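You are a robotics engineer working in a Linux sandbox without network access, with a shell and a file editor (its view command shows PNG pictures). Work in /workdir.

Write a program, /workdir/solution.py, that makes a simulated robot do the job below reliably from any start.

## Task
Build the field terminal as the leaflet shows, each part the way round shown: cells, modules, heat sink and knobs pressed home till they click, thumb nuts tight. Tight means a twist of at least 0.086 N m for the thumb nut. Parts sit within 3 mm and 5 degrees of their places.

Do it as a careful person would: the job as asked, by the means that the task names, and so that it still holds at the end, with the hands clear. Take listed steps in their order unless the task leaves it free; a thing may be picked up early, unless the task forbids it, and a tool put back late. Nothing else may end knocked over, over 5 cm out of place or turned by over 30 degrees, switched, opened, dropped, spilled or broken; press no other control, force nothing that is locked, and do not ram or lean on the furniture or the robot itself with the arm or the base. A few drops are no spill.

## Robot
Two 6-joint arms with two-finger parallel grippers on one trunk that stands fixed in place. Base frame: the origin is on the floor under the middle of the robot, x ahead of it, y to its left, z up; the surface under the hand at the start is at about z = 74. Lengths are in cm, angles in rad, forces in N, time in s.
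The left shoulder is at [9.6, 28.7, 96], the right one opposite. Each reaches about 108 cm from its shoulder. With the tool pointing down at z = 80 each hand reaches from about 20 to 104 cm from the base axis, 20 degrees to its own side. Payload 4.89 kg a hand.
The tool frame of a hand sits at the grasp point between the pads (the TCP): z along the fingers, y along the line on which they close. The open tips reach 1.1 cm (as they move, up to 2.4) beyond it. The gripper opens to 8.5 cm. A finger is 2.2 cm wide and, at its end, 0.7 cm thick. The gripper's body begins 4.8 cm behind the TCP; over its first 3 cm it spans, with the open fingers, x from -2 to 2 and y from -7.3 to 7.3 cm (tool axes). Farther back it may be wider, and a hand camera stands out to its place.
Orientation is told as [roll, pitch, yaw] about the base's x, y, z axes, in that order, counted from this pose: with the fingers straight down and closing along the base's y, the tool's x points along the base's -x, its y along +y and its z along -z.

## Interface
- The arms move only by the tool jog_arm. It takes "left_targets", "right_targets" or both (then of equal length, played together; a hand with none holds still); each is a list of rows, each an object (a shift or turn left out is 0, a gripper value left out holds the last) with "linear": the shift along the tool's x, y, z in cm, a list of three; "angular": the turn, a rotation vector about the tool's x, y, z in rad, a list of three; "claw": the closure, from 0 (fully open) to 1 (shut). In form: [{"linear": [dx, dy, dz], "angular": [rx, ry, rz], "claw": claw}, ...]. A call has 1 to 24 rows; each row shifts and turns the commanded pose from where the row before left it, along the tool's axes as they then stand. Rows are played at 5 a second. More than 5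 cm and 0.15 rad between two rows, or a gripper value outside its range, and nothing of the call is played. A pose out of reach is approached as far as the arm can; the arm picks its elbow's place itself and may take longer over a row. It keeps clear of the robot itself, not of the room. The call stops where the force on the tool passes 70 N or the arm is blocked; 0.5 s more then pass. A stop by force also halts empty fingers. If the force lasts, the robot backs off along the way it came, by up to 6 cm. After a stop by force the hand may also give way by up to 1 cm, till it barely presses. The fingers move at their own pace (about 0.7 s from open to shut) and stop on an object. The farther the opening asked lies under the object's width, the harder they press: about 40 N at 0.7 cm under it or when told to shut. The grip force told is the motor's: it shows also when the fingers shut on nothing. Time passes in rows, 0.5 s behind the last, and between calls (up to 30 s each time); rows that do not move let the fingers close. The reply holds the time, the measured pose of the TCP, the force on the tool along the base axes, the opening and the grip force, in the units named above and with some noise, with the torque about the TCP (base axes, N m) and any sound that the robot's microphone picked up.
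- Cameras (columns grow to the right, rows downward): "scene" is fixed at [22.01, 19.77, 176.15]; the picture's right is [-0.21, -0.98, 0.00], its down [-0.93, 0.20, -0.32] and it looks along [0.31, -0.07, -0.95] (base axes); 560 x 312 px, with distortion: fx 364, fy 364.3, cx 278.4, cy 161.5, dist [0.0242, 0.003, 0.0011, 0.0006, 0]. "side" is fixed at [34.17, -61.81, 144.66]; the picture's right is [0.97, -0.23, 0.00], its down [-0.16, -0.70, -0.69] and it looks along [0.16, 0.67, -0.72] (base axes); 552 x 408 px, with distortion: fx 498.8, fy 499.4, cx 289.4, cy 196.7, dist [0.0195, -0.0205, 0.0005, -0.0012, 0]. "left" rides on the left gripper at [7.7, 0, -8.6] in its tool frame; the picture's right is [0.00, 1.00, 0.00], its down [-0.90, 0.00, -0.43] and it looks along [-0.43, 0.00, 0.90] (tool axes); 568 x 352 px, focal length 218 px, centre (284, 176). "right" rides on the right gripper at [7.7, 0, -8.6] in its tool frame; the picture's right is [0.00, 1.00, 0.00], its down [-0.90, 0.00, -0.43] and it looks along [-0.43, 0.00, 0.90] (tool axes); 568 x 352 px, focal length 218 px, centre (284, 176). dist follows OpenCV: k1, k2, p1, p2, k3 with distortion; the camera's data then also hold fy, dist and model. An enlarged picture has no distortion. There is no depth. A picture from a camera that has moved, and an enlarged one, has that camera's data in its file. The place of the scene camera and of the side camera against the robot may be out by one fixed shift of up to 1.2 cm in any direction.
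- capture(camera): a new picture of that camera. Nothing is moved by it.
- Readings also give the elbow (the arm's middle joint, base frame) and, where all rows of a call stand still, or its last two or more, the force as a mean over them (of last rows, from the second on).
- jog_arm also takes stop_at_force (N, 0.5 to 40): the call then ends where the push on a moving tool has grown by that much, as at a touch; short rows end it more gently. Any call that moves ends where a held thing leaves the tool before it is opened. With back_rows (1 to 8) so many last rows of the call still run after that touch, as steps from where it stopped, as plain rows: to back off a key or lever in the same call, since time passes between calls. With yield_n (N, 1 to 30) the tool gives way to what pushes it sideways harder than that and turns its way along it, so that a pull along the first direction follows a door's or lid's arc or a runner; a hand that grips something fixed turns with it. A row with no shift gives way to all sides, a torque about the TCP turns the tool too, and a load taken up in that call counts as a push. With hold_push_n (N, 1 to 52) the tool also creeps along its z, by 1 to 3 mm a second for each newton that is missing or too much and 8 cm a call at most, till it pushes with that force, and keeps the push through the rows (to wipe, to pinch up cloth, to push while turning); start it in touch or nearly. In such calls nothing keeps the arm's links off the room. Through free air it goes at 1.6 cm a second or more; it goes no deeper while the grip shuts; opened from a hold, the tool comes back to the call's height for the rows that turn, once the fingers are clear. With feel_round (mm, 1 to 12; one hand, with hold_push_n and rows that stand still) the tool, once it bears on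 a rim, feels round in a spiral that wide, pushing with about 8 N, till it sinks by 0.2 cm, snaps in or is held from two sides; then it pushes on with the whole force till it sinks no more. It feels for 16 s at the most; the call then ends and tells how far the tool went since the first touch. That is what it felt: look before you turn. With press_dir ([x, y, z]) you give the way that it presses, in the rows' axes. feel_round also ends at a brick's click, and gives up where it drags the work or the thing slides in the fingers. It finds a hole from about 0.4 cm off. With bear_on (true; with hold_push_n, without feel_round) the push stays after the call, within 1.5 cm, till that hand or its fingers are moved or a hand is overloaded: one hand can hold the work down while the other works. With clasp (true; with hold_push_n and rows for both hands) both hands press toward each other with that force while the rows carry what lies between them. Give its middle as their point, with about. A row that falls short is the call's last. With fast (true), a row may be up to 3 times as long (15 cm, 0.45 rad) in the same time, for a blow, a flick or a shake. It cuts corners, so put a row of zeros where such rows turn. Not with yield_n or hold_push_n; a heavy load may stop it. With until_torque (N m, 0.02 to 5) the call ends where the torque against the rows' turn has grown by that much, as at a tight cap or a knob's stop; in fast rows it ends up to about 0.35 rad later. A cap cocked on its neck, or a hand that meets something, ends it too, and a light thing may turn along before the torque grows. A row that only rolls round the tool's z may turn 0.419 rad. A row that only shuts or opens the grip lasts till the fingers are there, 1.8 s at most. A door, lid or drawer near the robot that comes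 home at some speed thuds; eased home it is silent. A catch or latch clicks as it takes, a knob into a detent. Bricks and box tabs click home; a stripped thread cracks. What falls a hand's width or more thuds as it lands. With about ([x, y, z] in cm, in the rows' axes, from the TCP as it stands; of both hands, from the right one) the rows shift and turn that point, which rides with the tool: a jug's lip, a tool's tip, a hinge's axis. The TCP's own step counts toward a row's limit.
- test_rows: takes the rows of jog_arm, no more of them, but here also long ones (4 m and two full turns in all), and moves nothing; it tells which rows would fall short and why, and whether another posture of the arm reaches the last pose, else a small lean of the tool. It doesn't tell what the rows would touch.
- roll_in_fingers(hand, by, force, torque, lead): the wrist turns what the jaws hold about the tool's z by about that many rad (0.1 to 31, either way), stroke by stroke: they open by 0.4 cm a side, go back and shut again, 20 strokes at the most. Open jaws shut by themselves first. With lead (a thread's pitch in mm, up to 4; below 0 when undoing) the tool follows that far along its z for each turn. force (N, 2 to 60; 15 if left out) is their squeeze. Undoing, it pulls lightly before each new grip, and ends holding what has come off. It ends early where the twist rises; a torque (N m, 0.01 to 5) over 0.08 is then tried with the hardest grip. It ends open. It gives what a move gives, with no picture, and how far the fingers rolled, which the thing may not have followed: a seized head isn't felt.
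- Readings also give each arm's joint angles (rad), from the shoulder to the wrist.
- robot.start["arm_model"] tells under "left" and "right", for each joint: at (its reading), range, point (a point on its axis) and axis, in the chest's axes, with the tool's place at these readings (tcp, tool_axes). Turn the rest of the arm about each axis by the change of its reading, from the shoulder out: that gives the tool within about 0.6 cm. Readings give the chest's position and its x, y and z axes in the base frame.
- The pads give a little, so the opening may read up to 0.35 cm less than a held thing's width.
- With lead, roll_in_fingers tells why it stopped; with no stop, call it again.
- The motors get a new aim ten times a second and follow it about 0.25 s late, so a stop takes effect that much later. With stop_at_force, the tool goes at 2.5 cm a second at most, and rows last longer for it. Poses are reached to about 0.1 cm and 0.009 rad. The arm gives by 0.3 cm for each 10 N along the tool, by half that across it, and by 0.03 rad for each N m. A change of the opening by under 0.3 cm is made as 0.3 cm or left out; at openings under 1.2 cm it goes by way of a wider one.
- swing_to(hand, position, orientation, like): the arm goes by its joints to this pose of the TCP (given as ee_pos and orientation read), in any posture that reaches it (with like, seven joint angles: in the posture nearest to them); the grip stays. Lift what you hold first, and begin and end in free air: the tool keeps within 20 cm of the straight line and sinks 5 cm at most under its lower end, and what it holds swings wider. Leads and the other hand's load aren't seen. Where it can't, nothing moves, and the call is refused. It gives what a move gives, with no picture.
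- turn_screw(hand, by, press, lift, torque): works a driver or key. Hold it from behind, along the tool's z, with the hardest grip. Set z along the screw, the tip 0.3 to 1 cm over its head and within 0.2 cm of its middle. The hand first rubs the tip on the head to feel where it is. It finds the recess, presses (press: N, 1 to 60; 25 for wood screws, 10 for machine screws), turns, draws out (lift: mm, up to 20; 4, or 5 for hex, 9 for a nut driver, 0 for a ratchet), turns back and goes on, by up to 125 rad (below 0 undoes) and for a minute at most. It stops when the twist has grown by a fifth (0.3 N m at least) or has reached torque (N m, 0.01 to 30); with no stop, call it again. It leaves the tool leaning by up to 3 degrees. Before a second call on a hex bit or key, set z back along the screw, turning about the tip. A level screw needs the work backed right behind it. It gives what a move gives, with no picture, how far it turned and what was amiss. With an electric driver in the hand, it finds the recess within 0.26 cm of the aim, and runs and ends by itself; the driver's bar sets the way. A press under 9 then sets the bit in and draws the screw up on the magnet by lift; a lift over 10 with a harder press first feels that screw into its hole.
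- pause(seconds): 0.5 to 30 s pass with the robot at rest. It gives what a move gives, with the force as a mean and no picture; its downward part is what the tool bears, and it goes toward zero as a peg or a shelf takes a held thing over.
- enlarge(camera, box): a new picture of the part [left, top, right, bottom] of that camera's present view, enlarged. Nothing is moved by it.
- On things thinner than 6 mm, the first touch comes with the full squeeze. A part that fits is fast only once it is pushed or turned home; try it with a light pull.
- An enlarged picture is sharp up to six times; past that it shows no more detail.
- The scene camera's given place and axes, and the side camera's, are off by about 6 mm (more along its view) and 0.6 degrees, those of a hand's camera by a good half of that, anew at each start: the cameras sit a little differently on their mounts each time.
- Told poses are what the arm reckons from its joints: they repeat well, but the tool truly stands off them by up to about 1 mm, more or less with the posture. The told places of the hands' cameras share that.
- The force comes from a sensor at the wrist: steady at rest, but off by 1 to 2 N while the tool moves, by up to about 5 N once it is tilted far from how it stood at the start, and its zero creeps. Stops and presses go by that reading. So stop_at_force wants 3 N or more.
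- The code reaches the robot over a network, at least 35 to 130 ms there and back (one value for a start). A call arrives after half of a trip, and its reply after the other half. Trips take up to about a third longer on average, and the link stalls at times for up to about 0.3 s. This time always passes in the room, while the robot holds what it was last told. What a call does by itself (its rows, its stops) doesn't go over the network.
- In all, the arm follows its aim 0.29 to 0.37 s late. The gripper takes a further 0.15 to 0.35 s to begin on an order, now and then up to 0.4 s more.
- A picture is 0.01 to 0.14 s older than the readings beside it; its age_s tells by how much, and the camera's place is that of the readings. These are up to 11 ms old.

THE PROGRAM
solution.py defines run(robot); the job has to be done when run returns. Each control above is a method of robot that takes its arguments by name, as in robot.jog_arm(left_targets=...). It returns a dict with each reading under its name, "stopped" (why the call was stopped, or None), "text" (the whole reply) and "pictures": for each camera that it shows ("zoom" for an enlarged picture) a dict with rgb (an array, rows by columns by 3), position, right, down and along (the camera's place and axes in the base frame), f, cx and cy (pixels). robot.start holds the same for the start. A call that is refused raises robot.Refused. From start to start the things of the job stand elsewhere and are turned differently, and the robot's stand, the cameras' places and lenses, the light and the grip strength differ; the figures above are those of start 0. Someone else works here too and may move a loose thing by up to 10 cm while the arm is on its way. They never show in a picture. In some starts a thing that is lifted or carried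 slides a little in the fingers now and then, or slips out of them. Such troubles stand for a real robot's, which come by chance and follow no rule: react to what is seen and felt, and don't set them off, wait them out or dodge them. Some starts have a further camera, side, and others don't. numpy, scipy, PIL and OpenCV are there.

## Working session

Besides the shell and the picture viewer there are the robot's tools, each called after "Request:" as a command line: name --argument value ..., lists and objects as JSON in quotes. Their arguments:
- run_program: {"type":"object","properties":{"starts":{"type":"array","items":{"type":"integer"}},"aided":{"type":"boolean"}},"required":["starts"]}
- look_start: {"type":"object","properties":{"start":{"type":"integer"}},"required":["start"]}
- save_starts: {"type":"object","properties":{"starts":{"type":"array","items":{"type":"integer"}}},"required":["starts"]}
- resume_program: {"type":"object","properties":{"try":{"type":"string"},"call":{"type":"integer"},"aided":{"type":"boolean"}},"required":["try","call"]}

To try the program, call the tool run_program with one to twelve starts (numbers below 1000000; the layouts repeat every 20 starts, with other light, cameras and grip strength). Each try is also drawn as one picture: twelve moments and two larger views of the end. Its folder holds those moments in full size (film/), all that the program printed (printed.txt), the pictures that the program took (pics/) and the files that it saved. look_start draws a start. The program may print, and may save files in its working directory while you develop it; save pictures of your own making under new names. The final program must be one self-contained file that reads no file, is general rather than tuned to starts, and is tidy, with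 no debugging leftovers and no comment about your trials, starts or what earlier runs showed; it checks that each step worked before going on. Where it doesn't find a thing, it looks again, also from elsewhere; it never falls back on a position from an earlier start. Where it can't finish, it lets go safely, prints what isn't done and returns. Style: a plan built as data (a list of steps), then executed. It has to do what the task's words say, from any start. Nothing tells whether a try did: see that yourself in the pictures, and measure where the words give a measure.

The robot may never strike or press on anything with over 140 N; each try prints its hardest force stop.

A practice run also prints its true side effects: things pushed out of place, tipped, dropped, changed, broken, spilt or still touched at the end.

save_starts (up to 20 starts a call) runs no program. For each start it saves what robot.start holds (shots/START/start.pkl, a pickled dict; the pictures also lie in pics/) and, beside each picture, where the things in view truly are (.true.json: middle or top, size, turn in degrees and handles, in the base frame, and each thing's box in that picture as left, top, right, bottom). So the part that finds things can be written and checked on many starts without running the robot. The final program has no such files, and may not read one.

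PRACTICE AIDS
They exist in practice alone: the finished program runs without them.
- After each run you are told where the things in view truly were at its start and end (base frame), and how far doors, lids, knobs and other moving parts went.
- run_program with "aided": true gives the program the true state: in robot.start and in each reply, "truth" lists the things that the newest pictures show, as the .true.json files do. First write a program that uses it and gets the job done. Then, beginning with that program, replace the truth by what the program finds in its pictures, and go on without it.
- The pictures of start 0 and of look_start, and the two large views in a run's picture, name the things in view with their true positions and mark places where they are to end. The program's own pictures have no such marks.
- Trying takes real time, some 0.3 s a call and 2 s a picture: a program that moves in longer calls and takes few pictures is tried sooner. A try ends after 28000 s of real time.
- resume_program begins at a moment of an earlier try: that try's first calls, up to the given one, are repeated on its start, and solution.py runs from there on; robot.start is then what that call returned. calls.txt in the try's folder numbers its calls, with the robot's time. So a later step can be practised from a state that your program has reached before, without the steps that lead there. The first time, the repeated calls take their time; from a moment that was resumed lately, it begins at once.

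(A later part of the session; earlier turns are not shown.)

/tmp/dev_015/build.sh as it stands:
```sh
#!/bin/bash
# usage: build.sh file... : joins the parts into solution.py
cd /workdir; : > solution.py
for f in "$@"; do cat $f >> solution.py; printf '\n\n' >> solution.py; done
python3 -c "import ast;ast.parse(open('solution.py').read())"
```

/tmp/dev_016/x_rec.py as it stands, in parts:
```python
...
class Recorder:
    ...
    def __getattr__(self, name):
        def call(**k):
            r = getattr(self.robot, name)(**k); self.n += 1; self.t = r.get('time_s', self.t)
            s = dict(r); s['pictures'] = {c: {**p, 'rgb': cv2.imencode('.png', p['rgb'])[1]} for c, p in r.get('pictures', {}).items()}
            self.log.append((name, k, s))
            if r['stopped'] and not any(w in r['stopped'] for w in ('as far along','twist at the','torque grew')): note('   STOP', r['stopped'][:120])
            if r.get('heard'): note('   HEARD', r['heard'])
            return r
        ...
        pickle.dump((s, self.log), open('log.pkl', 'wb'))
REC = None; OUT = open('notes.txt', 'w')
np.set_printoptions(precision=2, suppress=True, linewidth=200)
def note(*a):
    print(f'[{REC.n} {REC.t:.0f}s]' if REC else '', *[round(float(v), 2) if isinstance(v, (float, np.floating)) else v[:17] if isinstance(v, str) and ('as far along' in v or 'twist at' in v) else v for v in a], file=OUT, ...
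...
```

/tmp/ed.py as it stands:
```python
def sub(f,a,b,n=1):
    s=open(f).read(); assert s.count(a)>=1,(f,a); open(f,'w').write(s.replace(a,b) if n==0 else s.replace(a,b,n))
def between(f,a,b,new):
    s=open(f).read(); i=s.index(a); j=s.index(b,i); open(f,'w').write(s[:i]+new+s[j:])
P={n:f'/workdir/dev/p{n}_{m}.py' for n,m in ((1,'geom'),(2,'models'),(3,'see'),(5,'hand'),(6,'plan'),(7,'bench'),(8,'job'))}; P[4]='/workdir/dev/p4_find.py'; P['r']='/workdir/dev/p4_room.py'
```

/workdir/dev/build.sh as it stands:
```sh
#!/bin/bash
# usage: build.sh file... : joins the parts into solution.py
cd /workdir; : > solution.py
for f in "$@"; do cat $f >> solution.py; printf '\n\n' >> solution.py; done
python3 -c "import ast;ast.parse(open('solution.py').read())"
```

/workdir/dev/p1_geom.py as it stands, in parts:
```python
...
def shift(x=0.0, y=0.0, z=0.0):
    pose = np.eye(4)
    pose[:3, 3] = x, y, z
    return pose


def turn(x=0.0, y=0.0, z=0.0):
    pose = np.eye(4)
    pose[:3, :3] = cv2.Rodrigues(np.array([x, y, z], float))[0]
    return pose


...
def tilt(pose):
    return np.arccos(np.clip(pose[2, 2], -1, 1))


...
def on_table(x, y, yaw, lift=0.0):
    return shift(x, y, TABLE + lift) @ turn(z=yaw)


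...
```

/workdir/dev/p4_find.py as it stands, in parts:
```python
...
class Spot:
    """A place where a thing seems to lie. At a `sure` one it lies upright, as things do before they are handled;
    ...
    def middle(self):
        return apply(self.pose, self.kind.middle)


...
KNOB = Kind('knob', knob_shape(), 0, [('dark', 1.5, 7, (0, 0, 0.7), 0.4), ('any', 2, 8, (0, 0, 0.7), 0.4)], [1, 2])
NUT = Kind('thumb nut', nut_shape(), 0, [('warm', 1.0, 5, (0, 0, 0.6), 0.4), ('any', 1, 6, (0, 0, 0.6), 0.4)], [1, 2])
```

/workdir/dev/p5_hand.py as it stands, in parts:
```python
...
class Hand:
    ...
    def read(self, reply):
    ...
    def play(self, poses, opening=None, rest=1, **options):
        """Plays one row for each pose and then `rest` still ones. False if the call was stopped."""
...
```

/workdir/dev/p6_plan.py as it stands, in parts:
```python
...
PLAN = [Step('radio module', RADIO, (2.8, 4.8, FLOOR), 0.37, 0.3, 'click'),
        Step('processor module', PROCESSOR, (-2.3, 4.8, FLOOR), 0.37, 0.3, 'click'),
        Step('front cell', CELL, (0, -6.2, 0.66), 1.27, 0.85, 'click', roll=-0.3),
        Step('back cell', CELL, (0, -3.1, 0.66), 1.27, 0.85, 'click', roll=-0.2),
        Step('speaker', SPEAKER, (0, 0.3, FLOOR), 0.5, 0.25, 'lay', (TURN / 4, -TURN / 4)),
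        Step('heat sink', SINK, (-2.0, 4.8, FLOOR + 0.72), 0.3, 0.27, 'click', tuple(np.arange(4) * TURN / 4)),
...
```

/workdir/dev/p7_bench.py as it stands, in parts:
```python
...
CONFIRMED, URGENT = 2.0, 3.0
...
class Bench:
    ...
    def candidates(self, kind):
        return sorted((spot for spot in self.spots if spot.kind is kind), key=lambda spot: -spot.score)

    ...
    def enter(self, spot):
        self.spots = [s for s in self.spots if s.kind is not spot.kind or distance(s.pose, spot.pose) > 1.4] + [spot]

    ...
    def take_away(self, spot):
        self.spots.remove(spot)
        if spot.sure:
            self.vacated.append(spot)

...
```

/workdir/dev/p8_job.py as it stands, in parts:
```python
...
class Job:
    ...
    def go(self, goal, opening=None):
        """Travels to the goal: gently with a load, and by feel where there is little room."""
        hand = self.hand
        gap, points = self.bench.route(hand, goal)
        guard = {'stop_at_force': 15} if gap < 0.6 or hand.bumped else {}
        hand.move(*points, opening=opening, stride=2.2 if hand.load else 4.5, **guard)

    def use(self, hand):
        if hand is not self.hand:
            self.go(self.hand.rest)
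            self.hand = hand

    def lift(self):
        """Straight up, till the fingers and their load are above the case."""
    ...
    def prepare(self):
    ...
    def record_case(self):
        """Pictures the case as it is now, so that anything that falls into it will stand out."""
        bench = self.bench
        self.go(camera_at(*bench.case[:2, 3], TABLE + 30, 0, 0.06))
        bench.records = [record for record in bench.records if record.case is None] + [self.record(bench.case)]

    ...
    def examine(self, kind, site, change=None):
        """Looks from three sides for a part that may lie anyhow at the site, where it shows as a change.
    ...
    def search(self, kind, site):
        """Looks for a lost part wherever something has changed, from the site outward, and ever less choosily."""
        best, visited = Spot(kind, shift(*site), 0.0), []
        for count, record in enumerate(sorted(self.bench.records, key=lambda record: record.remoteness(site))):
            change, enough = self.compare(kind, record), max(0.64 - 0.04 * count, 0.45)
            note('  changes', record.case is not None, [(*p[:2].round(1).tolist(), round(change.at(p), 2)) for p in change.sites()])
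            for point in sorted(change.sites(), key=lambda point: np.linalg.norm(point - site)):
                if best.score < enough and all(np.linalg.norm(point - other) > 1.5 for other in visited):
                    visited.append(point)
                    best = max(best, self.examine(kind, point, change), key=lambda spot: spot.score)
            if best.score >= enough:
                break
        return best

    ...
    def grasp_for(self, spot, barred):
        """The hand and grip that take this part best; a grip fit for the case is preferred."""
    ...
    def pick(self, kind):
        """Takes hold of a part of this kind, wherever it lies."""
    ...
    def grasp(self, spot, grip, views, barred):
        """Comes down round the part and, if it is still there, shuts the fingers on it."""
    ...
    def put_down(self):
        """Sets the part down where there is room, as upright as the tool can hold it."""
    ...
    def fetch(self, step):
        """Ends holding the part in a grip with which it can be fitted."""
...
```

View /tmp/a.jpg

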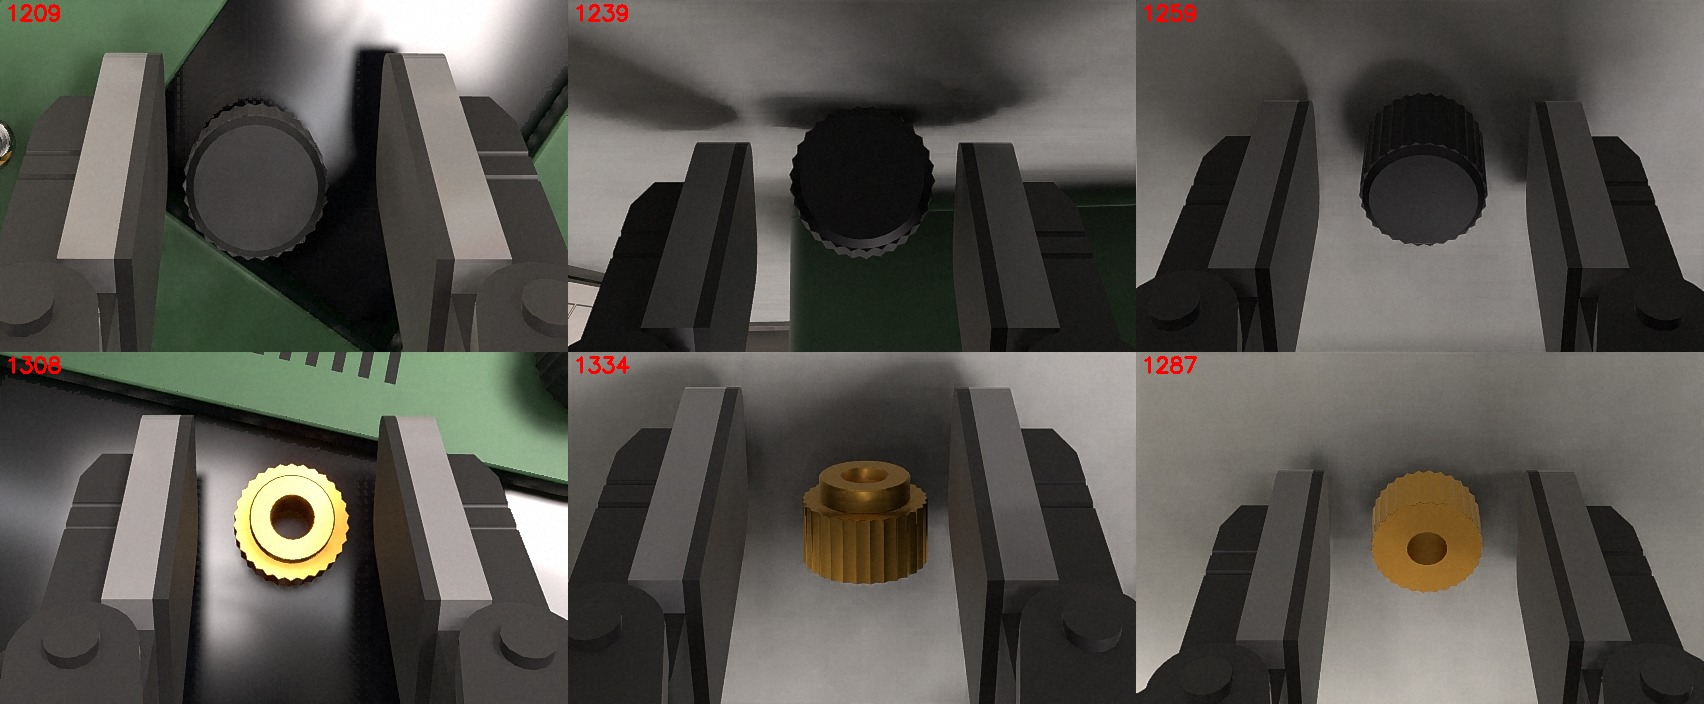

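```bash
cd /workdir; cat > /tmp/e4.py <<'EOF'
exec(open('/tmp/ed.py').read())
sub(P[8],"if best.score < enough and all(","if best.score < 0.76 and all(")
sub('/workdir/dev/x_rec.py',"            r = getattr(self.robot, name)(**k);","            if self.n >= CAP: raise SystemError('call cap')\n            r = getattr(self.robot, name)(**k);")
sub('/workdir/dev/x_rec.py',"REC = None;","CAP = 1400; REC = None;")
EOF
python3 /tmp/e4.py; cat > dev/x_flip.py <<'EOF'
# practice only: turns a knob and a nut over and looks at them, then lets two parts fall
CAP = 400
def _run(robot):
    job = Job(robot); job.prepare(); bench = job.bench
    for kind in (KNOB, NUT):
        flip = shift(*kind.middle) @ turn(x=np.pi) @ shift(*-kind.middle)
        spot = bench.candidates(kind)[0]; want = (spot.pose @ flip)[:3, 2]
        for k in range(3):
            found = job.examine(kind, spot.middle); bench.take_away(spot); note('FOUND', found.score, found.middle, tilt(found.pose))
            if found.score == 0:
                bench.vacated.append(spot); found = job.examine(kind, spot.middle); note('FOUND2', found.score, found.middle, tilt(found.pose))
            pose = found.pose if found.pose[:3, 2] @ want > 0 else found.pose @ flip
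            if k == 2: break
            spot = Spot(kind, pose, URGENT); bench.enter(spot)
            hand, grip = job.grasp_for(spot, []); job.use(hand)
            if not job.grasp(spot, grip, [], []): break
            job.put_down(); spot = bench.candidates(kind)[0]; spot.sure = False; want = spot.pose[:3, 2]
        spot = Spot(kind, on_table(*found.middle[:2], 0), URGENT, sure=True); bench.enter(spot)
        note('NOW AS UPRIGHT'); job.pick(kind); job.put_down()
    for step in (PLAN[0], PLAN[4]):
        job.record_case(); job.fetch(step); job.lift(); hand = job.hand
        job.go(shift(*(bench.case[:3, 3] - hand.aim[:3, 3]) * (1, 1, 0) * (1 if step is PLAN[0] else 0.4)) @ hand.aim)
        hand.play([shift(y=2) @ hand.aim, shift(y=4) @ hand.aim], hand.opening + 1.5, rest=3); note('DROPPED', hand.pose[:3, 3])
        job.fetch(step); job.put_down()
EOF
sed -i 's/found = job.examine(kind, spot.middle); bench.take_away(spot);/bench.take_away(spot); found = job.examine(kind, spot.middle);/' dev/x_flip.py
bash dev/build.sh dev/p[1-8]_*.py dev/x_rec.py dev/x_flip.py; rm -rf /tmp/dev_017; cp -r dev /tmp/dev_017
```

```text
(no output)
```

Request:
run_program --starts '[2,6,8,4,7,9]' --aided true

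```text
start 2: the program ran to its end; ended at 910 s after 400 calls; force stops 0; side effects: none; picture: runs/017_start2/film.png
truly, at the start (base frame, cm): terminal case middle [65.4, 7.7, 76.6], turned -91.0 degrees; round speaker middle [78.4, 1.3, 74.6], turned 39.0 degrees; keyboard unit middle [57.0, -6.9, 74.5], turned -89.0 degrees; display unit middle [66.8, -8.0, 74.4], turned -66.0 degrees; face plate middle [67.0, 23.9, 75.5], turned -83.0 degrees; battery cell middle [77.5, -15.2, 74.9], turned 87.0 degrees; battery cell middle [41.8, -23.2, 74.9], turned -4.0 degrees; processor module middle [44.3, -3.7, 74.5], turned -77.0 degrees; heat sink middle [78.2, -7.0, 74.6], turned 127.0 degrees; radio module middle [75.3, -22.3, 74.5], turned 4.0 degrees; thumb nut middle [51.9, 25.0, 74.5], turned -37.0 degrees; thumb nut middle [50.4, 20.0, 74.5], turned 53.0 degrees; thumb nut middle [73.6, 34.1, 74.5], turned 93.0 degrees; thumb nut middle [78.2, 34.1, 74.5], turned -123.0 degrees; encoder knob middle [77.8, 8.8, 74.7], turned -12.0 degrees; encoder knob middle [44.1, 10.8, 74.7], turned -141.0 degrees
truly, at the end (base frame, cm): terminal case middle [48.8, 10.9, 77.4], turned -147.0 degrees; round speaker middle [56.1, 7.4, 77.5], turned 119.0 degrees; keyboard unit middle [57.0, -6.9, 74.5], turned -89.0 degrees; display unit middle [66.8, -8.0, 74.4], turned -66.0 degrees; face plate middle [67.0, 23.9, 75.5], turned -83.0 degrees; battery cell middle [77.5, -15.2, 74.9], turned 87.0 degrees; battery cell middle [41.8, -23.2, 74.9], turned -4.0 degrees; processor module middle [44.3, -3.7, 74.5], turned -77.0 degrees; heat sink middle [78.2, -7.0, 74.6], turned 127.0 degrees; radio module middle [50.5, 9.6, 74.6], turned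 -75.0 degrees; thumb nut middle [46.4, 24.6, 74.5], turned 8.0 degrees; thumb nut middle [51.5, 20.3, 74.6], turned 77.0 degrees; thumb nut middle [73.6, 34.1, 74.5], turned 93.0 degrees; thumb nut middle [78.2, 34.1, 74.5], turned -123.0 degrees; encoder knob middle [77.8, 8.8, 74.7], turned -12.0 degrees; encoder knob middle [35.7, 6.5, 74.7], turned -92.0 degrees
 pick_upright
    spot, view = self.confirm(expected)
                 ~~~~~~~~~~~~^^^^^^^^^^
  File "solution.py", line 1394, in confirm
    view = hand.look(kind.corners(seen.pose, 1.2))
  File "solution.py", line 999, in look
    return self.look_at_box(*(pixels.min(0) - margin), *(pixels.max(0) + margin))
           ~~~~~~~~~~~~~~~~^^^^^^^^^^^^^^^^^^^^^^^^^^^^^^^^^^^^^^^^^^^^^^^^^^^^^^
  File "solution.py", line 1006, in look_at_box
    picture = self.call('enlarge', camera=self.side, box=area)['pictures']['zoom']
              ~~~~~~~~~^^^^^^^^^^^^^^^^^^^^^^^^^^^^^^^^^^^^^^^
  File "solution.py", line 897, in call
    return getattr(self.robot, control)(**arguments)
           ~~~~~~~~~~~~~~~~~~~~~~~~~~~~^^^^^^^^^^^^^
  File "solution.py", line 1882, in call
    if self.n >= CAP: raise SystemError('call cap')
                      ^^^^^^^^^^^^^^^^^^^^^^^^^^^^^
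SystemError: call cap

start 6: the program ran to its end; ended at 603 s after 277 calls; force stops 0; side effects: none; picture: runs/017_start6/film.png
truly, at the start (base frame, cm): terminal case middle [56.5, 1.7, 76.6], turned -84.0 degrees; round speaker middle [47.0, -36.2, 74.6], turned -1.0 degrees; keyboard unit middle [35.5, -14.0, 74.5], turned 81.0 degrees; display unit middle [58.3, -15.5, 74.4], turned 26.0 degrees; face plate middle [62.4, 18.7, 75.5], turned -100.0 degrees; battery cell middle [73.0, -5.5, 74.9], turned 179.0 degrees; battery cell middle [48.8, -17.0, 74.9], turned -100.0 degrees; processor module middle [65.8, -24.8, 74.5], turned 16.0 degrees; heat sink middle [70.7, -10.8, 74.6], turned -35.0 degrees; radio module middle [69.3, -19.2, 74.5], turned 102.0 degrees; thumb nut middle [78.0, 30.6, 74.5], turned 107.0 degrees; thumb nut middle [75.0, 6.9, 74.5], turned -170.0 degrees; thumb nut middle [55.6, 34.1, 74.5], turned -59.0 degrees; thumb nut middle [76.3, 0.5, 74.5], turned -171.0 degrees; encoder knob middle [49.0, 14.1, 74.7], turned 24.0 degrees; encoder knob middle [42.1, 26.9, 74.7], turned -127.0 degrees
truly, at the end (base frame, cm): terminal case middle [55.8, 1.6, 76.6], turned -82.0 degrees; round speaker middle [47.0, -36.2, 74.6], turned -1.0 degrees; keyboard unit middle [35.5, -14.0, 74.5], turned 81.0 degrees; display unit middle [58.3, -15.5, 74.4], turned 26.0 degrees; face plate middle [62.4, 18.7, 75.5], turned -100.0 degrees; battery cell middle [73.0, -5.5, 74.9], turned 179.0 degrees; battery cell middle [48.8, -17.0, 74.9], turned -100.0 degrees; processor module middle [65.8, -24.8, 74.5], turned 16.0 degrees; heat sink middle [70.7, -10.8, 74.6], turned -35.0 degrees; radio module middle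 [54.4, 5.0, 76.4], turned 173.0 degrees; thumb nut middle [78.0, 30.6, 74.5], turned 107.0 degrees; thumb nut middle [69.1, 29.0, 74.5], turned -154.0 degrees; thumb nut middle [55.6, 34.1, 74.5], turned -59.0 degrees; thumb nut middle [76.3, 0.5, 74.5], turned -171.0 degrees; encoder knob middle [45.1, 12.5, 74.7], turned 102.0 degrees; encoder knob middle [42.1, 26.9, 74.7], turned -127.0 degrees
Traceback (most recent call last):
  File "solution.py", line 1904, in run
    try: _run(REC)
         ~~~~^^^^^
  File "solution.py", line 1932, in _run
    job.fetch(step); job.put_down()
    ~~~~~~~~~^^^^^^
  File "solution.py", line 1648, in fetch
    self.pick(step.kind)
    ~~~~~~~~~^^^^^^^^^^^
  File "solution.py", line 1513, in pick
    if (self.pick_upright if expected.sure else self.pick_stray)(expected, barred):
       ~~~~~~~~~~~~~~~~~~~~~~~~~~~~~~~~~~~~~~~~~~~~~~~~~~~~~~~~~^^^^^^^^^^^^^^^^^^
  File "solution.py", line 1546, in pick_stray
    hand, grip = self.grasp_for(spot, barred)
                 ~~~~~~~~~~~~~~^^^^^^^^^^^^^^
  File "solution.py", line 1492, in grasp_for
    raise Stuck(f'the {spot.kind.name} is out of reach')
<run_path>.Stuck: the radio module is out of reach

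start 8: the program ran to its end; ended at 935 s after 400 calls; force stops 0; side effects: term panel is still touched; picture: runs/017_start8/film.png
truly, at the start (base frame, cm): terminal case middle [63.5, -4.5, 76.6], turned -90.0 degrees; round speaker middle [66.7, -32.6, 74.6], turned -56.0 degrees; keyboard unit middle [44.0, -8.3, 74.5], turned -154.0 degrees; display unit middle [62.9, -21.1, 74.4], turned -108.0 degrees; face plate middle [71.7, 14.7, 75.5], turned -91.0 degrees; battery cell middle [42.7, -33.0, 74.9], turned 138.0 degrees; battery cell middle [77.8, -30.8, 74.9], turned -148.0 degrees; processor module middle [63.4, -40.4, 74.5], turned -134.0 degrees; heat sink middle [42.5, -20.7, 74.6], turned -54.0 degrees; radio module middle [88.3, -30.2, 74.5], turned 92.0 degrees; thumb nut middle [53.0, 19.2, 74.5], turned 67.0 degrees; thumb nut middle [60.3, 28.5, 74.5], turned 65.0 degrees; thumb nut middle [79.0, 1.0, 74.5], turned -71.0 degrees; thumb nut middle [45.0, 9.3, 74.5], turned 101.0 degrees; encoder knob middle [75.8, -12.8, 74.7], turned 31.0 degrees; encoder knob middle [72.5, -21.9, 74.7], turned -15.0 degrees
truly, at the end (base frame, cm): terminal case middle [63.0, -4.2, 76.6], turned -91.0 degrees; round speaker middle [66.7, -32.6, 74.6], turned -56.0 degrees; keyboard unit middle [44.0, -8.3, 74.5], turned -154.0 degrees; display unit middle [62.9, -21.1, 74.4], turned -108.0 degrees; face plate middle [72.6, 14.4, 75.5], turned -91.0 degrees; battery cell middle [42.7, -33.0, 74.9], turned 138.0 degrees; battery cell middle [77.8, -30.8, 74.9], turned -148.0 degrees; processor module middle [63.4, -40.4, 74.5], turned -134.0 degrees; heat sink middle [42.5, -20.7, 74.6], turned -54.0 degrees; radio module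 middle [69.5, -1.3, 75.4], turned 169.0 degrees; thumb nut middle [53.0, 19.2, 74.5], turned 67.0 degrees; thumb nut middle [58.5, 24.4, 74.5], turned -156.0 degrees; thumb nut middle [79.0, 1.0, 74.5], turned -71.0 degrees; thumb nut middle [45.0, 9.3, 74.5], turned 101.0 degrees; encoder knob middle [72.0, -17.0, 74.7], turned 122.0 degrees; encoder knob middle [72.5, -21.9, 74.7], turned -15.0 degrees
^
  File "solution.py", line 1559, in grasp
    self.lift()
    ~~~~~~~~~^^
  File "solution.py", line 1285, in lift
    hand.move(raised(hand.aim, CARRY - lowest), stride=1.5)
    ~~~~~~~~~^^^^^^^^^^^^^^^^^^^^^^^^^^^^^^^^^^^^^^^^^^^^^^
  File "solution.py", line 969, in move
    if not self.play(poses, opening, rest, **options):
           ~~~~~~~~~^^^^^^^^^^^^^^^^^^^^^^^^^^^^^^^^^
  File "solution.py", line 938, in play
    self.read(self.call('jog_arm', **{self.side + '_targets': rows}, **options))
              ~~~~~~~~~^^^^^^^^^^^^^^^^^^^^^^^^^^^^^^^^^^^^^^^^^^^^^^^^^^^^^^^^
  File "solution.py", line 897, in call
    return getattr(self.robot, control)(**arguments)
           ~~~~~~~~~~~~~~~~~~~~~~~~~~~~^^^^^^^^^^^^^
  File "solution.py", line 1882, in call
    if self.n >= CAP: raise SystemError('call cap')
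                      ^^^^^^^^^^^^^^^^^^^^^^^^^^^^^
SystemError: call cap

start 4: the program ran to its end; ended at 578 s after 288 calls; force stops 0; side effects: none; picture: runs/017_start4/film.png
truly, at the start (base frame, cm): terminal case middle [65.4, -8.3, 76.6], turned 88.0 degrees; round speaker middle [87.5, -34.7, 74.6], turned -90.0 degrees; keyboard unit middle [36.7, -13.8, 74.5], turned 23.0 degrees; display unit middle [57.9, -19.7, 74.4], turned 0.0 degrees; face plate middle [60.8, 11.9, 75.5], turned -90.0 degrees; battery cell middle [52.0, -45.4, 74.9], turned -81.0 degrees; battery cell middle [69.8, -21.6, 74.9], turned 43.0 degrees; processor module middle [39.2, -35.4, 74.5], turned -104.0 degrees; heat sink middle [57.4, -44.8, 74.6], turned 102.0 degrees; radio module middle [39.0, -22.9, 74.5], turned -175.0 degrees; thumb nut middle [48.5, 15.3, 74.5], turned -69.0 degrees; thumb nut middle [49.6, -3.0, 74.5], turned 52.0 degrees; thumb nut middle [57.6, 26.2, 74.5], turned -1.0 degrees; thumb nut middle [78.7, 27.6, 74.5], turned 56.0 degrees; encoder knob middle [42.9, 13.5, 74.7], turned -104.0 degrees; encoder knob middle [73.2, 23.4, 74.7], turned 166.0 degrees
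truly, at the end (base frame, cm): terminal case middle [65.4, -8.3, 76.6], turned 88.0 degrees; round speaker middle [75.2, -31.9, 74.6], turned -83.0 degrees; keyboard unit middle [36.7, -13.8, 74.5], turned 23.0 degrees; display unit middle [57.9, -19.7, 74.4], turned 0.0 degrees; face plate middle [60.8, 11.9, 75.5], turned -90.0 degrees; battery cell middle [52.0, -45.4, 74.9], turned -81.0 degrees; battery cell middle [69.8, -21.6, 74.9], turned 43.0 degrees; processor module middle [39.2, -35.4, 74.5], turned -104.0 degrees; heat sink middle [57.4, -44.8, 74.6], turned 102.0 degrees; radio module middle [49.5, -11.0, 74.5], turned -144.0 degrees; thumb nut middle [48.5, 15.3, 74.5], turned -69.0 degrees; thumb nut middle [49.6, -3.0, 74.5], turned 52.0 degrees; thumb nut middle [57.6, 26.2, 74.5], turned -1.0 degrees; thumb nut middle [64.5, 25.9, 74.5], turned -81.0 degrees; encoder knob middle [37.6, 12.5, 74.7], turned -44.0 degrees; encoder knob middle [73.2, 23.4, 74.7], turned 166.0 degrees

start 7: the program ran to its end; ended at 424 s after 214 calls; force stops 0; side effects: none; picture: runs/017_start7/film.png
truly, at the start (base frame, cm): terminal case middle [61.8, 7.7, 76.6], turned -88.0 degrees; round speaker middle [37.6, -20.8, 74.6], turned 147.0 degrees; keyboard unit middle [46.0, 1.0, 74.5], turned 75.0 degrees; display unit middle [70.7, -12.8, 74.4], turned -95.0 degrees; face plate middle [63.8, 23.0, 75.5], turned -88.0 degrees; battery cell middle [56.5, -16.0, 74.9], turned -25.0 degrees; battery cell middle [45.0, -13.7, 74.9], turned -150.0 degrees; processor module middle [84.9, -22.2, 74.5], turned 52.0 degrees; heat sink middle [69.9, -23.5, 74.6], turned -45.0 degrees; radio module middle [62.8, -6.4, 74.5], turned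 -157.0 degrees; thumb nut middle [57.3, 32.8, 74.5], turned 57.0 degrees; thumb nut middle [88.9, 31.0, 74.5], turned -175.0 degrees; thumb nut middle [74.4, -2.9, 74.5], turned -79.0 degrees; thumb nut middle [51.0, 27.0, 74.5], turned -37.0 degrees; encoder knob middle [76.4, 19.0, 74.7], turned -131.0 degrees; encoder knob middle [42.7, 16.2, 74.7], turned -13.0 degrees
truly, at the end (base frame, cm): terminal case middle [61.8, 7.7, 76.6], turned -88.0 degrees; round speaker middle [37.6, -20.8, 74.6], turned 147.0 degrees; keyboard unit middle [46.0, 1.0, 74.5], turned 75.0 degrees; display unit middle [70.7, -12.8, 74.4], turned -95.0 degrees; face plate middle [63.8, 23.0, 75.5], turned -88.0 degrees; battery cell middle [56.5, -16.0, 74.9], turned -25.0 degrees; battery cell middle [45.0, -13.7, 74.9], turned -150.0 degrees; processor module middle [84.9, -22.2, 74.5], turned 52.0 degrees; heat sink middle [69.9, -23.5, 74.6], turned -45.0 degrees; radio module middle [67.9, 9.9, 75.5], turned 38.0 degrees; thumb nut middle [57.3, 32.8, 74.5], turned 57.0 degrees; thumb nut middle [69.1, -2.6, 74.5], turned 6.0 degrees; thumb nut middle [51.0, 27.0, 74.5], turned -37.0 degrees; encoder knob middle [72.0, 36.5, 74.7], turned 102.0 degrees; encoder knob middle [42.7, 16.2, 74.7], turned -13.0 degrees; panel rest middle [63.8, 23.0, 74.6], turned -88.0 degrees
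Traceback (most recent call last):
  File "solution.py", line 1904, in run
    try: _run(REC)
         ~~~~^^^^^
  File "solution.py", line 1932, in _run
    job.fetch(step); job.put_down()
    ~~~~~~~~~^^^^^^
  File "solution.py", line 1647, in fetch
    self.let_go()
    ~~~~~~~~~~~^^
  File "solution.py", line 1636, in let_go
    self.put_down()
    ~~~~~~~~~~~~~^^
  File "solution.py", line 1609, in put_down
    self.lift()
    ~~~~~~~~~^^
  File "solution.py", line 1285, in lift
    hand.move(raised(hand.aim, CARRY - lowest), stride=1.5)
    ~~~~~~~~~^^^^^^^^^^^^^^^^^^^^^^^^^^^^^^^^^^^^^^^^^^^^^^
  File "solution.py", line 971, in move
    raise Trouble(f'the {self.side} arm was stopped: {self.stopped}')
<run_path>.Trouble: the left arm was stopped: stopped in row 5 (left hand): the held thing left the tool; the commanded pose is now the measured one

start 9: the program ran to its end; ended at 699 s after 337 calls; force stops 0; side effects: none; picture: runs/017_start9/film.png
truly, at the start (base frame, cm): terminal case middle [64.1, 5.6, 76.6], turned -90.0 degrees; round speaker middle [78.2, 1.3, 74.6], turned -66.0 degrees; keyboard unit middle [46.1, 6.3, 74.5], turned 47.0 degrees; display unit middle [72.2, -11.0, 74.4], turned 80.0 degrees; face plate middle [62.2, 20.7, 75.5], turned -88.0 degrees; battery cell middle [61.9, -9.2, 74.9], turned -122.0 degrees; battery cell middle [35.7, -8.0, 74.9], turned 58.0 degrees; processor module middle [76.3, -20.9, 74.5], turned 150.0 degrees; heat sink middle [86.3, -24.5, 74.6], turned -26.0 degrees; radio module middle [66.7, -26.3, 74.5], turned 7.0 degrees; thumb nut middle [48.0, 32.2, 74.5], turned 40.0 degrees; thumb nut middle [61.8, 36.3, 74.5], turned -58.0 degrees; thumb nut middle [36.9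, 22.7, 74.5], turned 119.0 degrees; thumb nut middle [68.8, 41.5, 74.5], turned -88.0 degrees; encoder knob middle [76.2, 14.2, 74.7], turned 35.0 degrees; encoder knob middle [78.5, -8.5, 74.7], turned 174.0 degrees
truly, at the end (base frame, cm):
```

```bash
cd /workdir; cat /tmp/n.sh; bash /tmp/n.sh 017_start2 100 400 | cut -c1-170 | grep -v " stray\| case " | head -120
```

```text
#!/bin/bash
# compact notes: n.sh RUN [from] [to]
awk -v a=${2:-0} -v b=${3:-99999} '{n=substr($1,2)+0} n>=a&&n<=b' /workdir/runs/$1/notes.txt | grep -v -E "case \[|align|nearby|at grasp|  load|touch \[|push|close look|  pin|HEARD snap| stray |seated.* (0\.[89][0-9]*|1\.0)$|\[\(" | awk '/closer/{if(last==$1)next; last=$1} /=====/{if($0~prev&&prev!=""){next}; prev=$4" "$5" "$6"$"; sub(/ +\$/,"$",prev)} {print}' | sed -E 's/ +/ /g; s/ [0-9]+s\]/]/' | cut -c1-130
[100] put down [41.16 11.32 75.81] 1.41 0.87
[108] FOUND 0.93 [39. 9.93 74.54] 0.01
[108] grasp ('left', 5.76, 0, 0, 0, 9.9)
[113] shut 1.75 30.2 [0.6 0.6 0.6]
[118] put down [38.98 9.51 73.97] 0.02 0.05
[126] FOUND 0.86 [39. 9.46 74.57] 0.01
[126] NOW AS UPRIGHT
[126] grasp ('left', 5.76, 0, 0, 0, 9.5)
[134] shut 1.75 31.8 [0.9 0.7 0.2]
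[139] put down [39.06 9.47 74. ] 0.0 -0.0
[147] FOUND 0.88 [52.11 24.93 74.43] 0.1
[147] grasp ('left', 3.4, 2, -0.85, 0, 2.2)
[152] shut 1.49 29.0 [-0.7 3.1 1.8]
[157] put down [48.48 26.12 75.91] 1.38 0.87
[165] FOUND 0.91 [46.99 24.92 74.37] 0.06
[165] grasp ('left', 5.24, 0, 0, 0, 4.2)
[170] shut 1.49 27.0 [ 0. 0.9 -0.4]
[175] put down [46.4 24.6 73.95] 0.02 0.03
[183] FOUND 0.92 [46.49 24.61 74.42] 0.07
[183] NOW AS UPRIGHT
[183] grasp ('left', 5.5, 0, 0, 0, 4.2)
[191] shut 1.58 29.6 [-0.2 1. 0.2]
[196] put down [46.49 24.53 73.94] 0.0 -0.0
[200] grasp ('right', 4.71, 0, 0, 0, 1.5)
[209] shut 2.41 28.4 [0.2 0. 0.4]
[213] DROPPED [65.28 11.64 83.1 ]
[222] grasp ('left', 1.57, -1, -0.25, 0, -0.3)
[224] touched on the way down [ 0.71 -0.55 2.78]
[231] grasp ('left', 4.71, 1, 0.25, 0, -0.4)
[233] touched on the way down [ 0.68 -0.41 2.74]
[240] grasp ('left', 1.57, -1, 0.25, 0.3, -0.3)
[242] touched on the way down [ 0.52 -0.39 2.46]
[249] grasp ('left', 4.71, 1, -0.25, 0.3, -0.3)
[252] touched on the way down [ 0.67 -0.4 2.31]
[260] grasp ('left', 1.57, -1, 0, 0.3, -0.4)
[262] touched on the way down [ 0.77 -0.49 2.54]
[269] grasp ('left', 1.57, -1, -0.85, 0.3, -0.3)
[272] touched on the way down [ 0.2 -0.07 0.43]
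[281] grasp ('left', 0.0, 0, 0.25, 0.3, 0.3)
[286] shut 3.2 31.0 [-0.2 1. 1.2]
[291] put down [49.51 9.53 73.9 ] 0.02 0.31
[293] grasp ('left', 1.57, 0, 0, 0, 3.9)
[301] shut 2.41 30.0 [-0.7 0.4 0.5]
[306] put down [49.49 9.49 74.01] 0.0 0.0
[310] grasp ('left', 0.0, 0, 0, 0, 2.5)
[318] shut 2.61 28.8 [0.1 1.5 1.8]
[322] DROPPED [73.18 7.78 83.51]
[330] grasp ('left', 2.88, -1, 0.85, 0.3, -0.1)
[338] shut 1.65 0.0 [ 0.2 -0.2 0.4]
[346] grasp ('left', 6.02, 1, -0.85, 0.3, -0.1)
[357] grasp ('left', 6.02, 1, -0.85, 0.3, -0.3)
[368] grasp ('left', 0.0, 1, -0.25, 0.3, -0.4)
[373] shut 2.84 33.7 [0. 1.1 0.9]
[377] put down [49.38 1.64 80.97] 0.47 0.87
[386] grasp ('left', 0.52, 0, 0, 0, 2.7)
[391] shut 2.87 34.3 [-0.2 0.2 3.8]
[396] put down [49.47 1.85 74.57] 0.14 -0.14
[398] grasp ('left', 6.02, 0, 0, 0, 2.7)
```

```bash
cd /workdir; cat /tmp/w.py; python3 /tmp/w.py 017_start2 knob 90 130 | head -20; python3 /tmp/w.py 017_start2 radio 210 292 | head -20; python3 /tmp/w.py 017_start2 speaker 320 400 | head; for s in 6 8 7 4 9; do echo; echo START $s; bash /tmp/n.sh 017_start$s 85 400 | grep -v "changes" | cut -c1-80 | tr '\n' '|' | sed 's/touched on the way down/touch/g; s/grasp //g' | cut -c1-2200; done
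```

```text
import sys; sys.path.insert(0,'/workdir/dev')
from lib import *
s,L=log(sys.argv[1]); last=None
for n in range(int(sys.argv[3]),int(sys.argv[4])+1):
    t=[(x['centre'],x['yaw'],x['tilt']) for x in L[n-1][2].get('truth') or [] if sys.argv[2] in x['name']]
    if t and t!=last: print(n,t); last=t
90 [([77.8, 8.8, 74.7], -12.0, 0), ([44.1, 10.8, 74.7], -141.0, 0)]
95 [([77.8, 8.8, 74.7], -12.0, 0), ([44.1, 10.7, 74.7], -141.0, 0)]
97 [([77.8, 8.8, 74.7], -12.0, 0), ([44.2, 10.7, 81.8], -140.0, 0)]
98 [([77.8, 8.8, 74.7], -12.0, 0), ([40.5, 11.1, 81.5], -53.0, 100)]
99 [([77.8, 8.8, 74.7], -12.0, 0), ([40.5, 11.0, 76.7], -53.0, 100)]
100 [([77.8, 8.8, 74.7], -12.0, 0), ([40.6, 11.0, 75.7], -53.0, 100)]
101 [([77.8, 8.8, 74.7], -12.0, 0), ([38.9, 10.0, 74.7], -90.0, 0)]
115 [([77.8, 8.8, 74.7], -12.0, 0), ([38.9, 10.0, 81.3], -90.0, 0)]
116 [([77.8, 8.8, 74.7], -12.0, 0), ([38.9, 9.6, 81.3], -90.0, 2)]
117 [([77.8, 8.8, 74.7], -12.0, 0), ([38.9, 9.6, 76.5], -90.0, 2)]
118 [([77.8, 8.8, 74.7], -12.0, 0), ([38.9, 9.5, 74.7], -90.0, 2)]
119 [([77.8, 8.8, 74.7], -12.0, 0), ([38.9, 9.5, 74.7], -90.0, 0)]
210 [([75.3, -22.3, 74.5], 5.0, 1)]
211 [([75.3, -22.3, 81.2], 5.0, 1)]
212 [([65.3, 7.6, 81.2], 5.0, 1)]
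213 [([63.5, 8.1, 75.8], 147.0, 106)]
224 [([63.6, 8.1, 75.9], 151.0, 107)]
225 [([63.5, 8.0, 75.8], 147.0, 107)]
233 [([63.6, 8.0, 75.8], 150.0, 107)]
234 [([63.5, 8.0, 75.8], 147.0, 107)]
242 [([63.5, 8.1, 75.8], 151.0, 106)]
243 [([63.6, 8.0, 75.8], 146.0, 108)]
252 [([63.6, 8.0, 75.8], 152.0, 108)]
253 [([63.5, 8.0, 75.8], 147.0, 108)]
262 [([63.6, 8.0, 75.9], 153.0, 108)]
263 [([63.5, 8.0, 75.8], 147.0, 108)]
271 [([62.4, 8.9, 75.5], -60.0, 18)]
272 [([62.3, 8.9, 75.4], -61.0, 17)]
286 [([62.3, 8.9, 75.5], -61.0, 19)]
288 [([62.3, 8.9, 81.8], -61.0, 19)]
289 [([49.4, 9.7, 81.2], -57.0, 4)]
290 [([49.4, 9.7, 76.5], -57.0, 4)]
320 [([78.4, 1.3, 81.1], 39.0, 0)]
321 [([73.2, 3.8, 81.1], 39.0, 0)]
322 [([72.4, 7.6, 75.9], 179.0, 90)]
349 [([72.3, 7.6, 75.9], 179.0, 90)]
351 [([72.2, 7.6, 75.9], 179.0, 90)]
360 [([72.1, 7.6, 75.9], 179.0, 90)]
362 [([72.0, 7.6, 75.9], 179.0, 90)]
373 [([71.9, 7.6, 75.9], 179.0, 90)]
375 [([71.9, 7.6, 81.5], 179.0, 90)]
376 [([49.7, 2.1, 80.8], 105.0, 154)]

START 6
[89] FOUND 0.91 [49.1 14.13 74.63] 0.03|[89] ('left', 3.4, 2, -0.85, 0, 2.3)|[95] shut 1.81 29.9 [ 2.2 -2.3 4.2]|[101] put down [45.26 14.61 75.79] 1.34 0.87|[109] FOUND 0.87 [44.64 12.51 74.7 ] 0.05|[109] ('left', 5.5, 0, 0, 0, 2.3)|[114] shut 1.81 28.3 [-0.4 0. 0.3]|[119] put down [45.04 12.54 74.06] 0.04 0.05|[127] FOUND 0.8 [45.1 12.44 74.64] 0.06|[127] NOW AS UPRIGHT|[127] ('left', 5.24, 0, 0, 0, 4.2)|[135] shut 1.81 28.5 [-0.1 -0.1 1. ]|[140] put down [44.96 12.52 73.96] 0.0 -0.0|[148] FOUND 0.91 [74.96 6.88 74.58] 0.03|[148] ('left', 5.5, 2, 0.85, 0, 1.3)|[154] shut 1.57 29.6 [ 2.2 -2.7 3.3]|[160] put down [68.71 29.39 75.65] 1.49 -0.87|[168] FOUND 0.83 [68.34 28.69 74.7 ] 1.58|[168] ('left', 3.14, -1, 0.5, 0, 1.7)|[173] shut 1.49 28.1 [-0.7 0.1 -1.4]|[178] put down [68.84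 28.98 74.94] 0.15 -0.87|[186] FOUND 0.93 [68.93 29.54 74.48] 3.13|[186] NOW AS UPRIGHT|[186] ('left', 1.31, 0, 0, 0, 4.2)|[194] shut 1.59 27.8 [-0.1 -0.4 -0.2]|[199] put down [68.97 29. 73.74] 0.0 0.0|[203] ('right', 4.71, 0, 0, 0, 1.8)|[212] shut 2.4 28.3 [0.1 0.5 0.6]|[216] DROPPED [56.47 5.52 83.19]|[225] ('left', 3.14, 0, -0.5, 0.3, -0.1)|[230] STOP stopped in row 3 (left hand): the held thing left the tool; the comma|[230] shut 2.19 7.5 [-0.5 -0.3 0.5]|[238] ('left', 1.57, -1, 0.85, 0, -0.7)|[240] touch [-0.84 0.48 3.33]|[247] ('left', 1.57, -1, -0.25, 0.3, -0.6)|[249] touch [ 0.22 -0.07 2.71]|[256] ('left', 4.71, 1, -0.85, 0, -0.7)|[259] touch [0.01 0.09 3.18]|[267] ('left', 4.71, 1, 0.85, 0.3, -0.3)|[270] touch [0.05 0.21 1.56]|

START 8
[89] FOUND 0.98 [ 75.79 -12.74 74.73] 0.04|[89] ('right', 4.19, 2, 0.85, 0, 1.2)|[94] shut 1.79 33.4 [ 1. 0. -1.]|[100] put down [ 71.45 -17.35 75.49] 1.42 -0.87|[108] FOUND 0.99 [ 73.62 -15.72 74.68] 3.12|[108] ('right', 2.09, 0, 0, 0, 1.8)|[113] shut 1.79 35.9 [ 0.4 -0.3 -0.1]|[118] put down [ 72. -17.04 74.12] 0.02 0.05|[126] FOUND 0.99 [ 72.06 -17.02 74.58] 3.1|[126] NOW AS UPRIGHT|[126] ('right', 1.31, 0, 0, 0, 2.4)|[134] shut 1.79 36.1 [ 0.4 -0.1 0.1]|[139] put down [ 71.99 -16.96 73.89] 0.0 0.0|[148] FOUND 0.88 [60.26 28.55 74.51] 0.02|[148] ('left', 3.14, 2, -0.85, 0, 4.9)|[153] shut 1.48 33.3 [-0.1 -1. 1.6]|[159] put down [56.64 26.3 75.62] 1.42 0.87|[168] FOUND 0.89 [57.8 24.83 74.55] 0.02|[168] ('left', 2.62, 0, 0, 0, 4.3)|[173] shut 1.51 33.2 [-0.3 0.1 0.4]|[178] put down [58.48 24.52 73.93] 0.01 0.0|[186] FOUND 0.89 [58.39 24.47 74.61] 0.02|[186] NOW AS UPRIGHT|[186] ('left', 6.02, 0, 0, 0, 4.0)|[194] shut 1.6 35.0 [0.1 0. 0.7]|[199] put down [58.46 24.51 74.02] 0.0 0.0|[210] ('right', 3.14, 0, 0.5, 0, 1.0)|[218] shut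 3.19 36.8 [ 0.6 0.9 -0.1]|[223] put down [ 53.96 -39.52 73.99] 0.0 0.5|[225] ('right', 4.71, 0, 0, 0, 5.8)|[233] shut 2.41 36.8 [ 0.7 0. -0.2]|[237] DROPPED [63.28 -0.4 82.98]|[246] ('left', 3.14, 0, -0.25, 0, 0.0)|[251] shut 3.56 40.9 [-1.1 0.6 0.6]|[259] ('left', 3.14, 0, 0.5, 0, -0.1)|[264] shut 3.47 41.1 [-4.5 -1.4 4.7]|[269] put down [56.99 9.52 73.72] 0.04 0.51|[277] ('left', 1.57, 2, -0.85, 0, 2.5)|[282] shut 1.43 0.1 [ 0.3 -0.9 0.5]|[290] ('left', 3.14, 2, 0.5, 0, -0.1)|[293] touch [-0.06 0.06 1.03]|[300] ('left', 1.57, 2, 0.85, 0.3, -0.4)|[303] touch [-0.55 0.06 1.03]|[310] ('left', 1.57, 2, 0.5, 0.3, -0.3)|[321] ('left', 1.57, 2, 0.5, 0.3, -0.3)|[324] touch [-0.22 0.02 1.12]|[331] ('right', 4.71, 2, -0.5, 0.3, -0.2)|[336] touch [-0.05 0.08 0.66]|[344] ('left', 3.14, 2, -0.5, 0.3, 0.0)|[356] ('left', 3.14, 2, 0.85, 0.3, -0.2)|[359] touch [-0.35 0.02 0.97]|[366] ('left', 3.14, 2, 0.25, 0, -0.4)|[368] touch [-0.59 0.42 2.01]|[375] ('left', 1.57, 2, 0.25, 0.3, -0.1)|[386] ('left', 4.71, 2, -0.85, 0.3, -0.3)|[390] touch [-0.38 0.04 0.98]|[398] ('left', 0.0, 2, -0.85, 0, -0.4)|[400] touch [-0.5 0.47 1.86]|

START 7
[90] FOUND 0.93 [76.48 19.01 74.66] 0.03|[90] ('left', 3.4, 2, -0.5, 0, 1.6)|[95] shut 1.76 22.4 [-0.2 -0.9 0.7]|[101] put down [70.24 35.56 75.78] 1.79 0.87|[110] FOUND 0.9 [70.75 35.06 74.96] 1.51|[110] ('left', 3.14, -1, 0.85, 0, 1.2)|[115] shut 1.8 25.7 [-1.4 0.6 -2. ]|[120] put down [70.53 35.01 74.89] 0.01 -0.79|[128] FOUND 0.9 [72.64 34.7 74.7 ] 0.03|[128] NOW AS UPRIGHT|[128] ('left', 1.31, 0, 0, 0, 3.9)|[136] shut 1.76 23.9 [-0.3 -0.3 -0.2]|[141] put down [72.01 36.55 74.09] 0.0 -0.0|[149] FOUND 0.93 [74.55 -2.86 74.57] 0.01|[149] ('left', 4.97, 2, 0.85, 0, 2.1)|[157] shut 0.56 0.0 [-1.2 -0.5 -0.8]|[159] NOW AS UPRIGHT|[159] ('left', 5.24, 0, 0,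 0, 2.8)|[167] ('left', 5.24, 0, 0, 0, 2.7)|[170] ('left', 0.0, 0, 0, 0, 3.2)|[178] shut 1.6 24.3 [-0.7 -1. 0.3]|[183] put down [69. -2.5 74.01] 0.0 -0.0|[187] ('left', 1.57, 0, 0, 0, 3.2)|[195] shut 2.4 24.1 [-0.2 0. -0.6]|[199] DROPPED [61.84 11.77 83.08]|[207] ('left', 1.57, 2, 0.5, 0, 0.2)|[212] shut 2.4 22.8 [-1. 0.5 -0.2]|[214] STOP stopped in row 5 (left hand): the held thing left the tool; the comma|

START 4
[88] FOUND 0.96 [42.83 13.43 74.66] 0.03|[88] ('left', 2.88, 2, -0.85, 0, 4.2)|[94] shut 1.81 20.3 [-0.1 0.9 0.2]|[99] put down [39.72 12.66 75.46] 1.35 0.87|[107] FOUND 0.98 [38.73 12.35 74.77] 1.52|[107] ('left', 0.0, 1, -0.85, 0, 8.3)|[112] shut 1.81 19.7 [-1.1 0.2 0.2]|[117] put down [37.52 12.6 74.81] 0.0 0.71|[125] FOUND 0.98 [37.51 12. 74.69] 0.02|[125] NOW AS UPRIGHT|[125] ('left', 5.76, 0, 0, 0, 8.2)|[133] shut 1.81 19.0 [-0.2 -0.2 0.9]|[138] put down [37.59 12.44 74.07] 0.0 -0.0|[146] FOUND 0.95 [78.7 27.5 74.54] 0.02|[146] ('left', 3.4, 2, -0.5, 0, 1.2)|[151] shut 1.53 17.8 [-0.3 0.2 0.5]|[156] put down [64.75 25.51 75.71] 1.65 0.87|[164] FOUND 0.85 [64.41 25.79 74.73] 1.61|[164] ('left', 3.14, -1, 0.5, 0, 3.5)|[169] shut 1.48 21.3 [ 0.1 -0.4 0.3]|[175] put down [64.35 26.07 75.06] 0.14 -0.87|[183] FOUND 0.87 [64.05 25.91 74.38] 3.09|[183] NOW AS UPRIGHT|[183] ('left', 0.0, 0, 0, 0, 4.1)|[191] shut 1.55 19.0 [ 1.4 -0.3 1.7]|[196] put down [64.44 25.95 74.03] 0.0 0.0|[200] ('right', 4.71, 0, 0, 0, 4.9)|[209] shut 2.44 20.1 [0.1 0.3 0.8]|[213] DROPPED [65.4 -4.29 83.31]|[222] ('right', 4.71, 0, 0.25, 0.3, 0.3)|[228] shut 2.37 17.6 [0.4 0.4 0.4]|[233] put down [ 49.56 -10.97 74.01] 0.01 0.29|[235] ('right', 1.57, 0, 0, 0, 2.7)|[244] shut 2.39 19.2 [0.1 0.1 1. ]|[249] put down [ 49.49 -11.01 74.03] 0.0 -0.0|[253] ('right', 0.0, 0, 0, 0, 6.7)|[261] shut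 2.6 18.9 [-0.1 0. 0.8]|[265] DROPPED [ 78.52 -20.24 83.48]|[273] ('right', 0.79, 0, 0, 0, 0.6)|[281] shut 2.6 19.4 [0. 0.5 0.6]|[286] put down [ 75.13 -31.94 74.07] 0.0 -0.0|

START 9
[89] FOUND 0.83 [76.1 14.08 74.82] 0.08|[89] ('left', 2.09, 2, 0.85, 0, 1.5)|[95] shut 1.8 27.0 [1.9 0.1 1.2]|[101] put down [71.43 32.41 75.58] 1.43 -0.87|[109] FOUND 0.93 [71.48 32.28 74.83] 1.57|[109] ('left', 3.14, -1, 0.5, 0, 2.0)|[114] shut 1.76 29.0 [-0.1 -0.3 1.3]|[119] put down [71.92 32.21 75.05] 0.23 -0.87|[127] FOUND 0.99 [71.73 33.54 74.73] 0.04|[127] NOW AS UPRIGHT|[127] ('left', 1.31, 0, 0, 0, 5.3)|[135] shut 1.8 30.2 [-0.4 0.7 0.9]|[140] put down [71.98 33.56 74.06] 0.0 -0.0|[148] FOUND 0.88 [48.08 32.24 74.38] 0.01|[148] ('left', 3.14, 2, -0.85, 0, 5.6)|[153] shut 0.6 0.0 [-1.4 0.4 -0.4]|[155] NOW AS UPRIGHT|[155] ('left', 0.0, 0, 0, 0, 5.3)|[163] shut 1.59 27.9 [-0.5 0.5 0.2]|[168] put down [45.01 31.94 73.94] 0.0 -0.0|[172] ('right', 4.71, 0, 0, 0, 2.1)|[181] shut 2.4 28.3 [ 0.7 -0.3 -0.2]|[185] DROPPED [64. 9.36 83. ]|[200] ('left', 1.57, 0, -0.5, 0.3, -0.2)|[203] touch [-0.05 0.16 0.43]|[206] STOP stopped in row 4 (left hand): the held thing left the tool; the comma|[206] shut 1.0 0.5 [-0.7 1. 1.5]|[214] ('left', 1.57, 0, -0.25, 0, 0.2)|[219] shut 2.4 28.7 [-0.7 0.4 0.8]|[224] put down [53.93 -6.97 73.97] 0.01 -0.26|[226] ('right', 1.57, 0, 0, 0, 3.4)|[235] shut 2.4 28.6 [ 0.5 -0.6 0. ]|[240] put down [54.02 -7.99 74.06] 0.0 0.0|[244] ('right', 0.0, 0, 0, 0, 3.5)|[252] shut 2.56 28.2 [ 1.1 -0.5 0.1]|[256] DROPPED [72.45 6.89 83.37]|[264] ('right', 4.97, 2, 0.25, 0.3, 0.3)|[269] shut 2.6 28.9 [ 0.2 -0.6 -0.2]|[275] put down [49.31 -2.55 75.58] 2.05 -0.87|[283] ('right', 5.5, 2, -0.85, 0, 2.3)|[288] shut 2.6 28.0 [0.6 1.2 0.5]|[294] put down [48.94 -1.52 75.47] 1.48 0.87|[303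] ('right', 3.4, -1, 0.5, 0, 1.5)|[308] shut 2.56 27.1 [ 0. -1.8 4.8]|[314] put down [49.37 -2.1 74.98] 0.22 -0.87|[322] ('right', 6.02, 0, 0, 0, 3.4)|[330] shut 2.6 27.5 [0.1 0.3 0.1]|[335] put down [49.65 -1.94 74.06] 0.0 -0.0|
```

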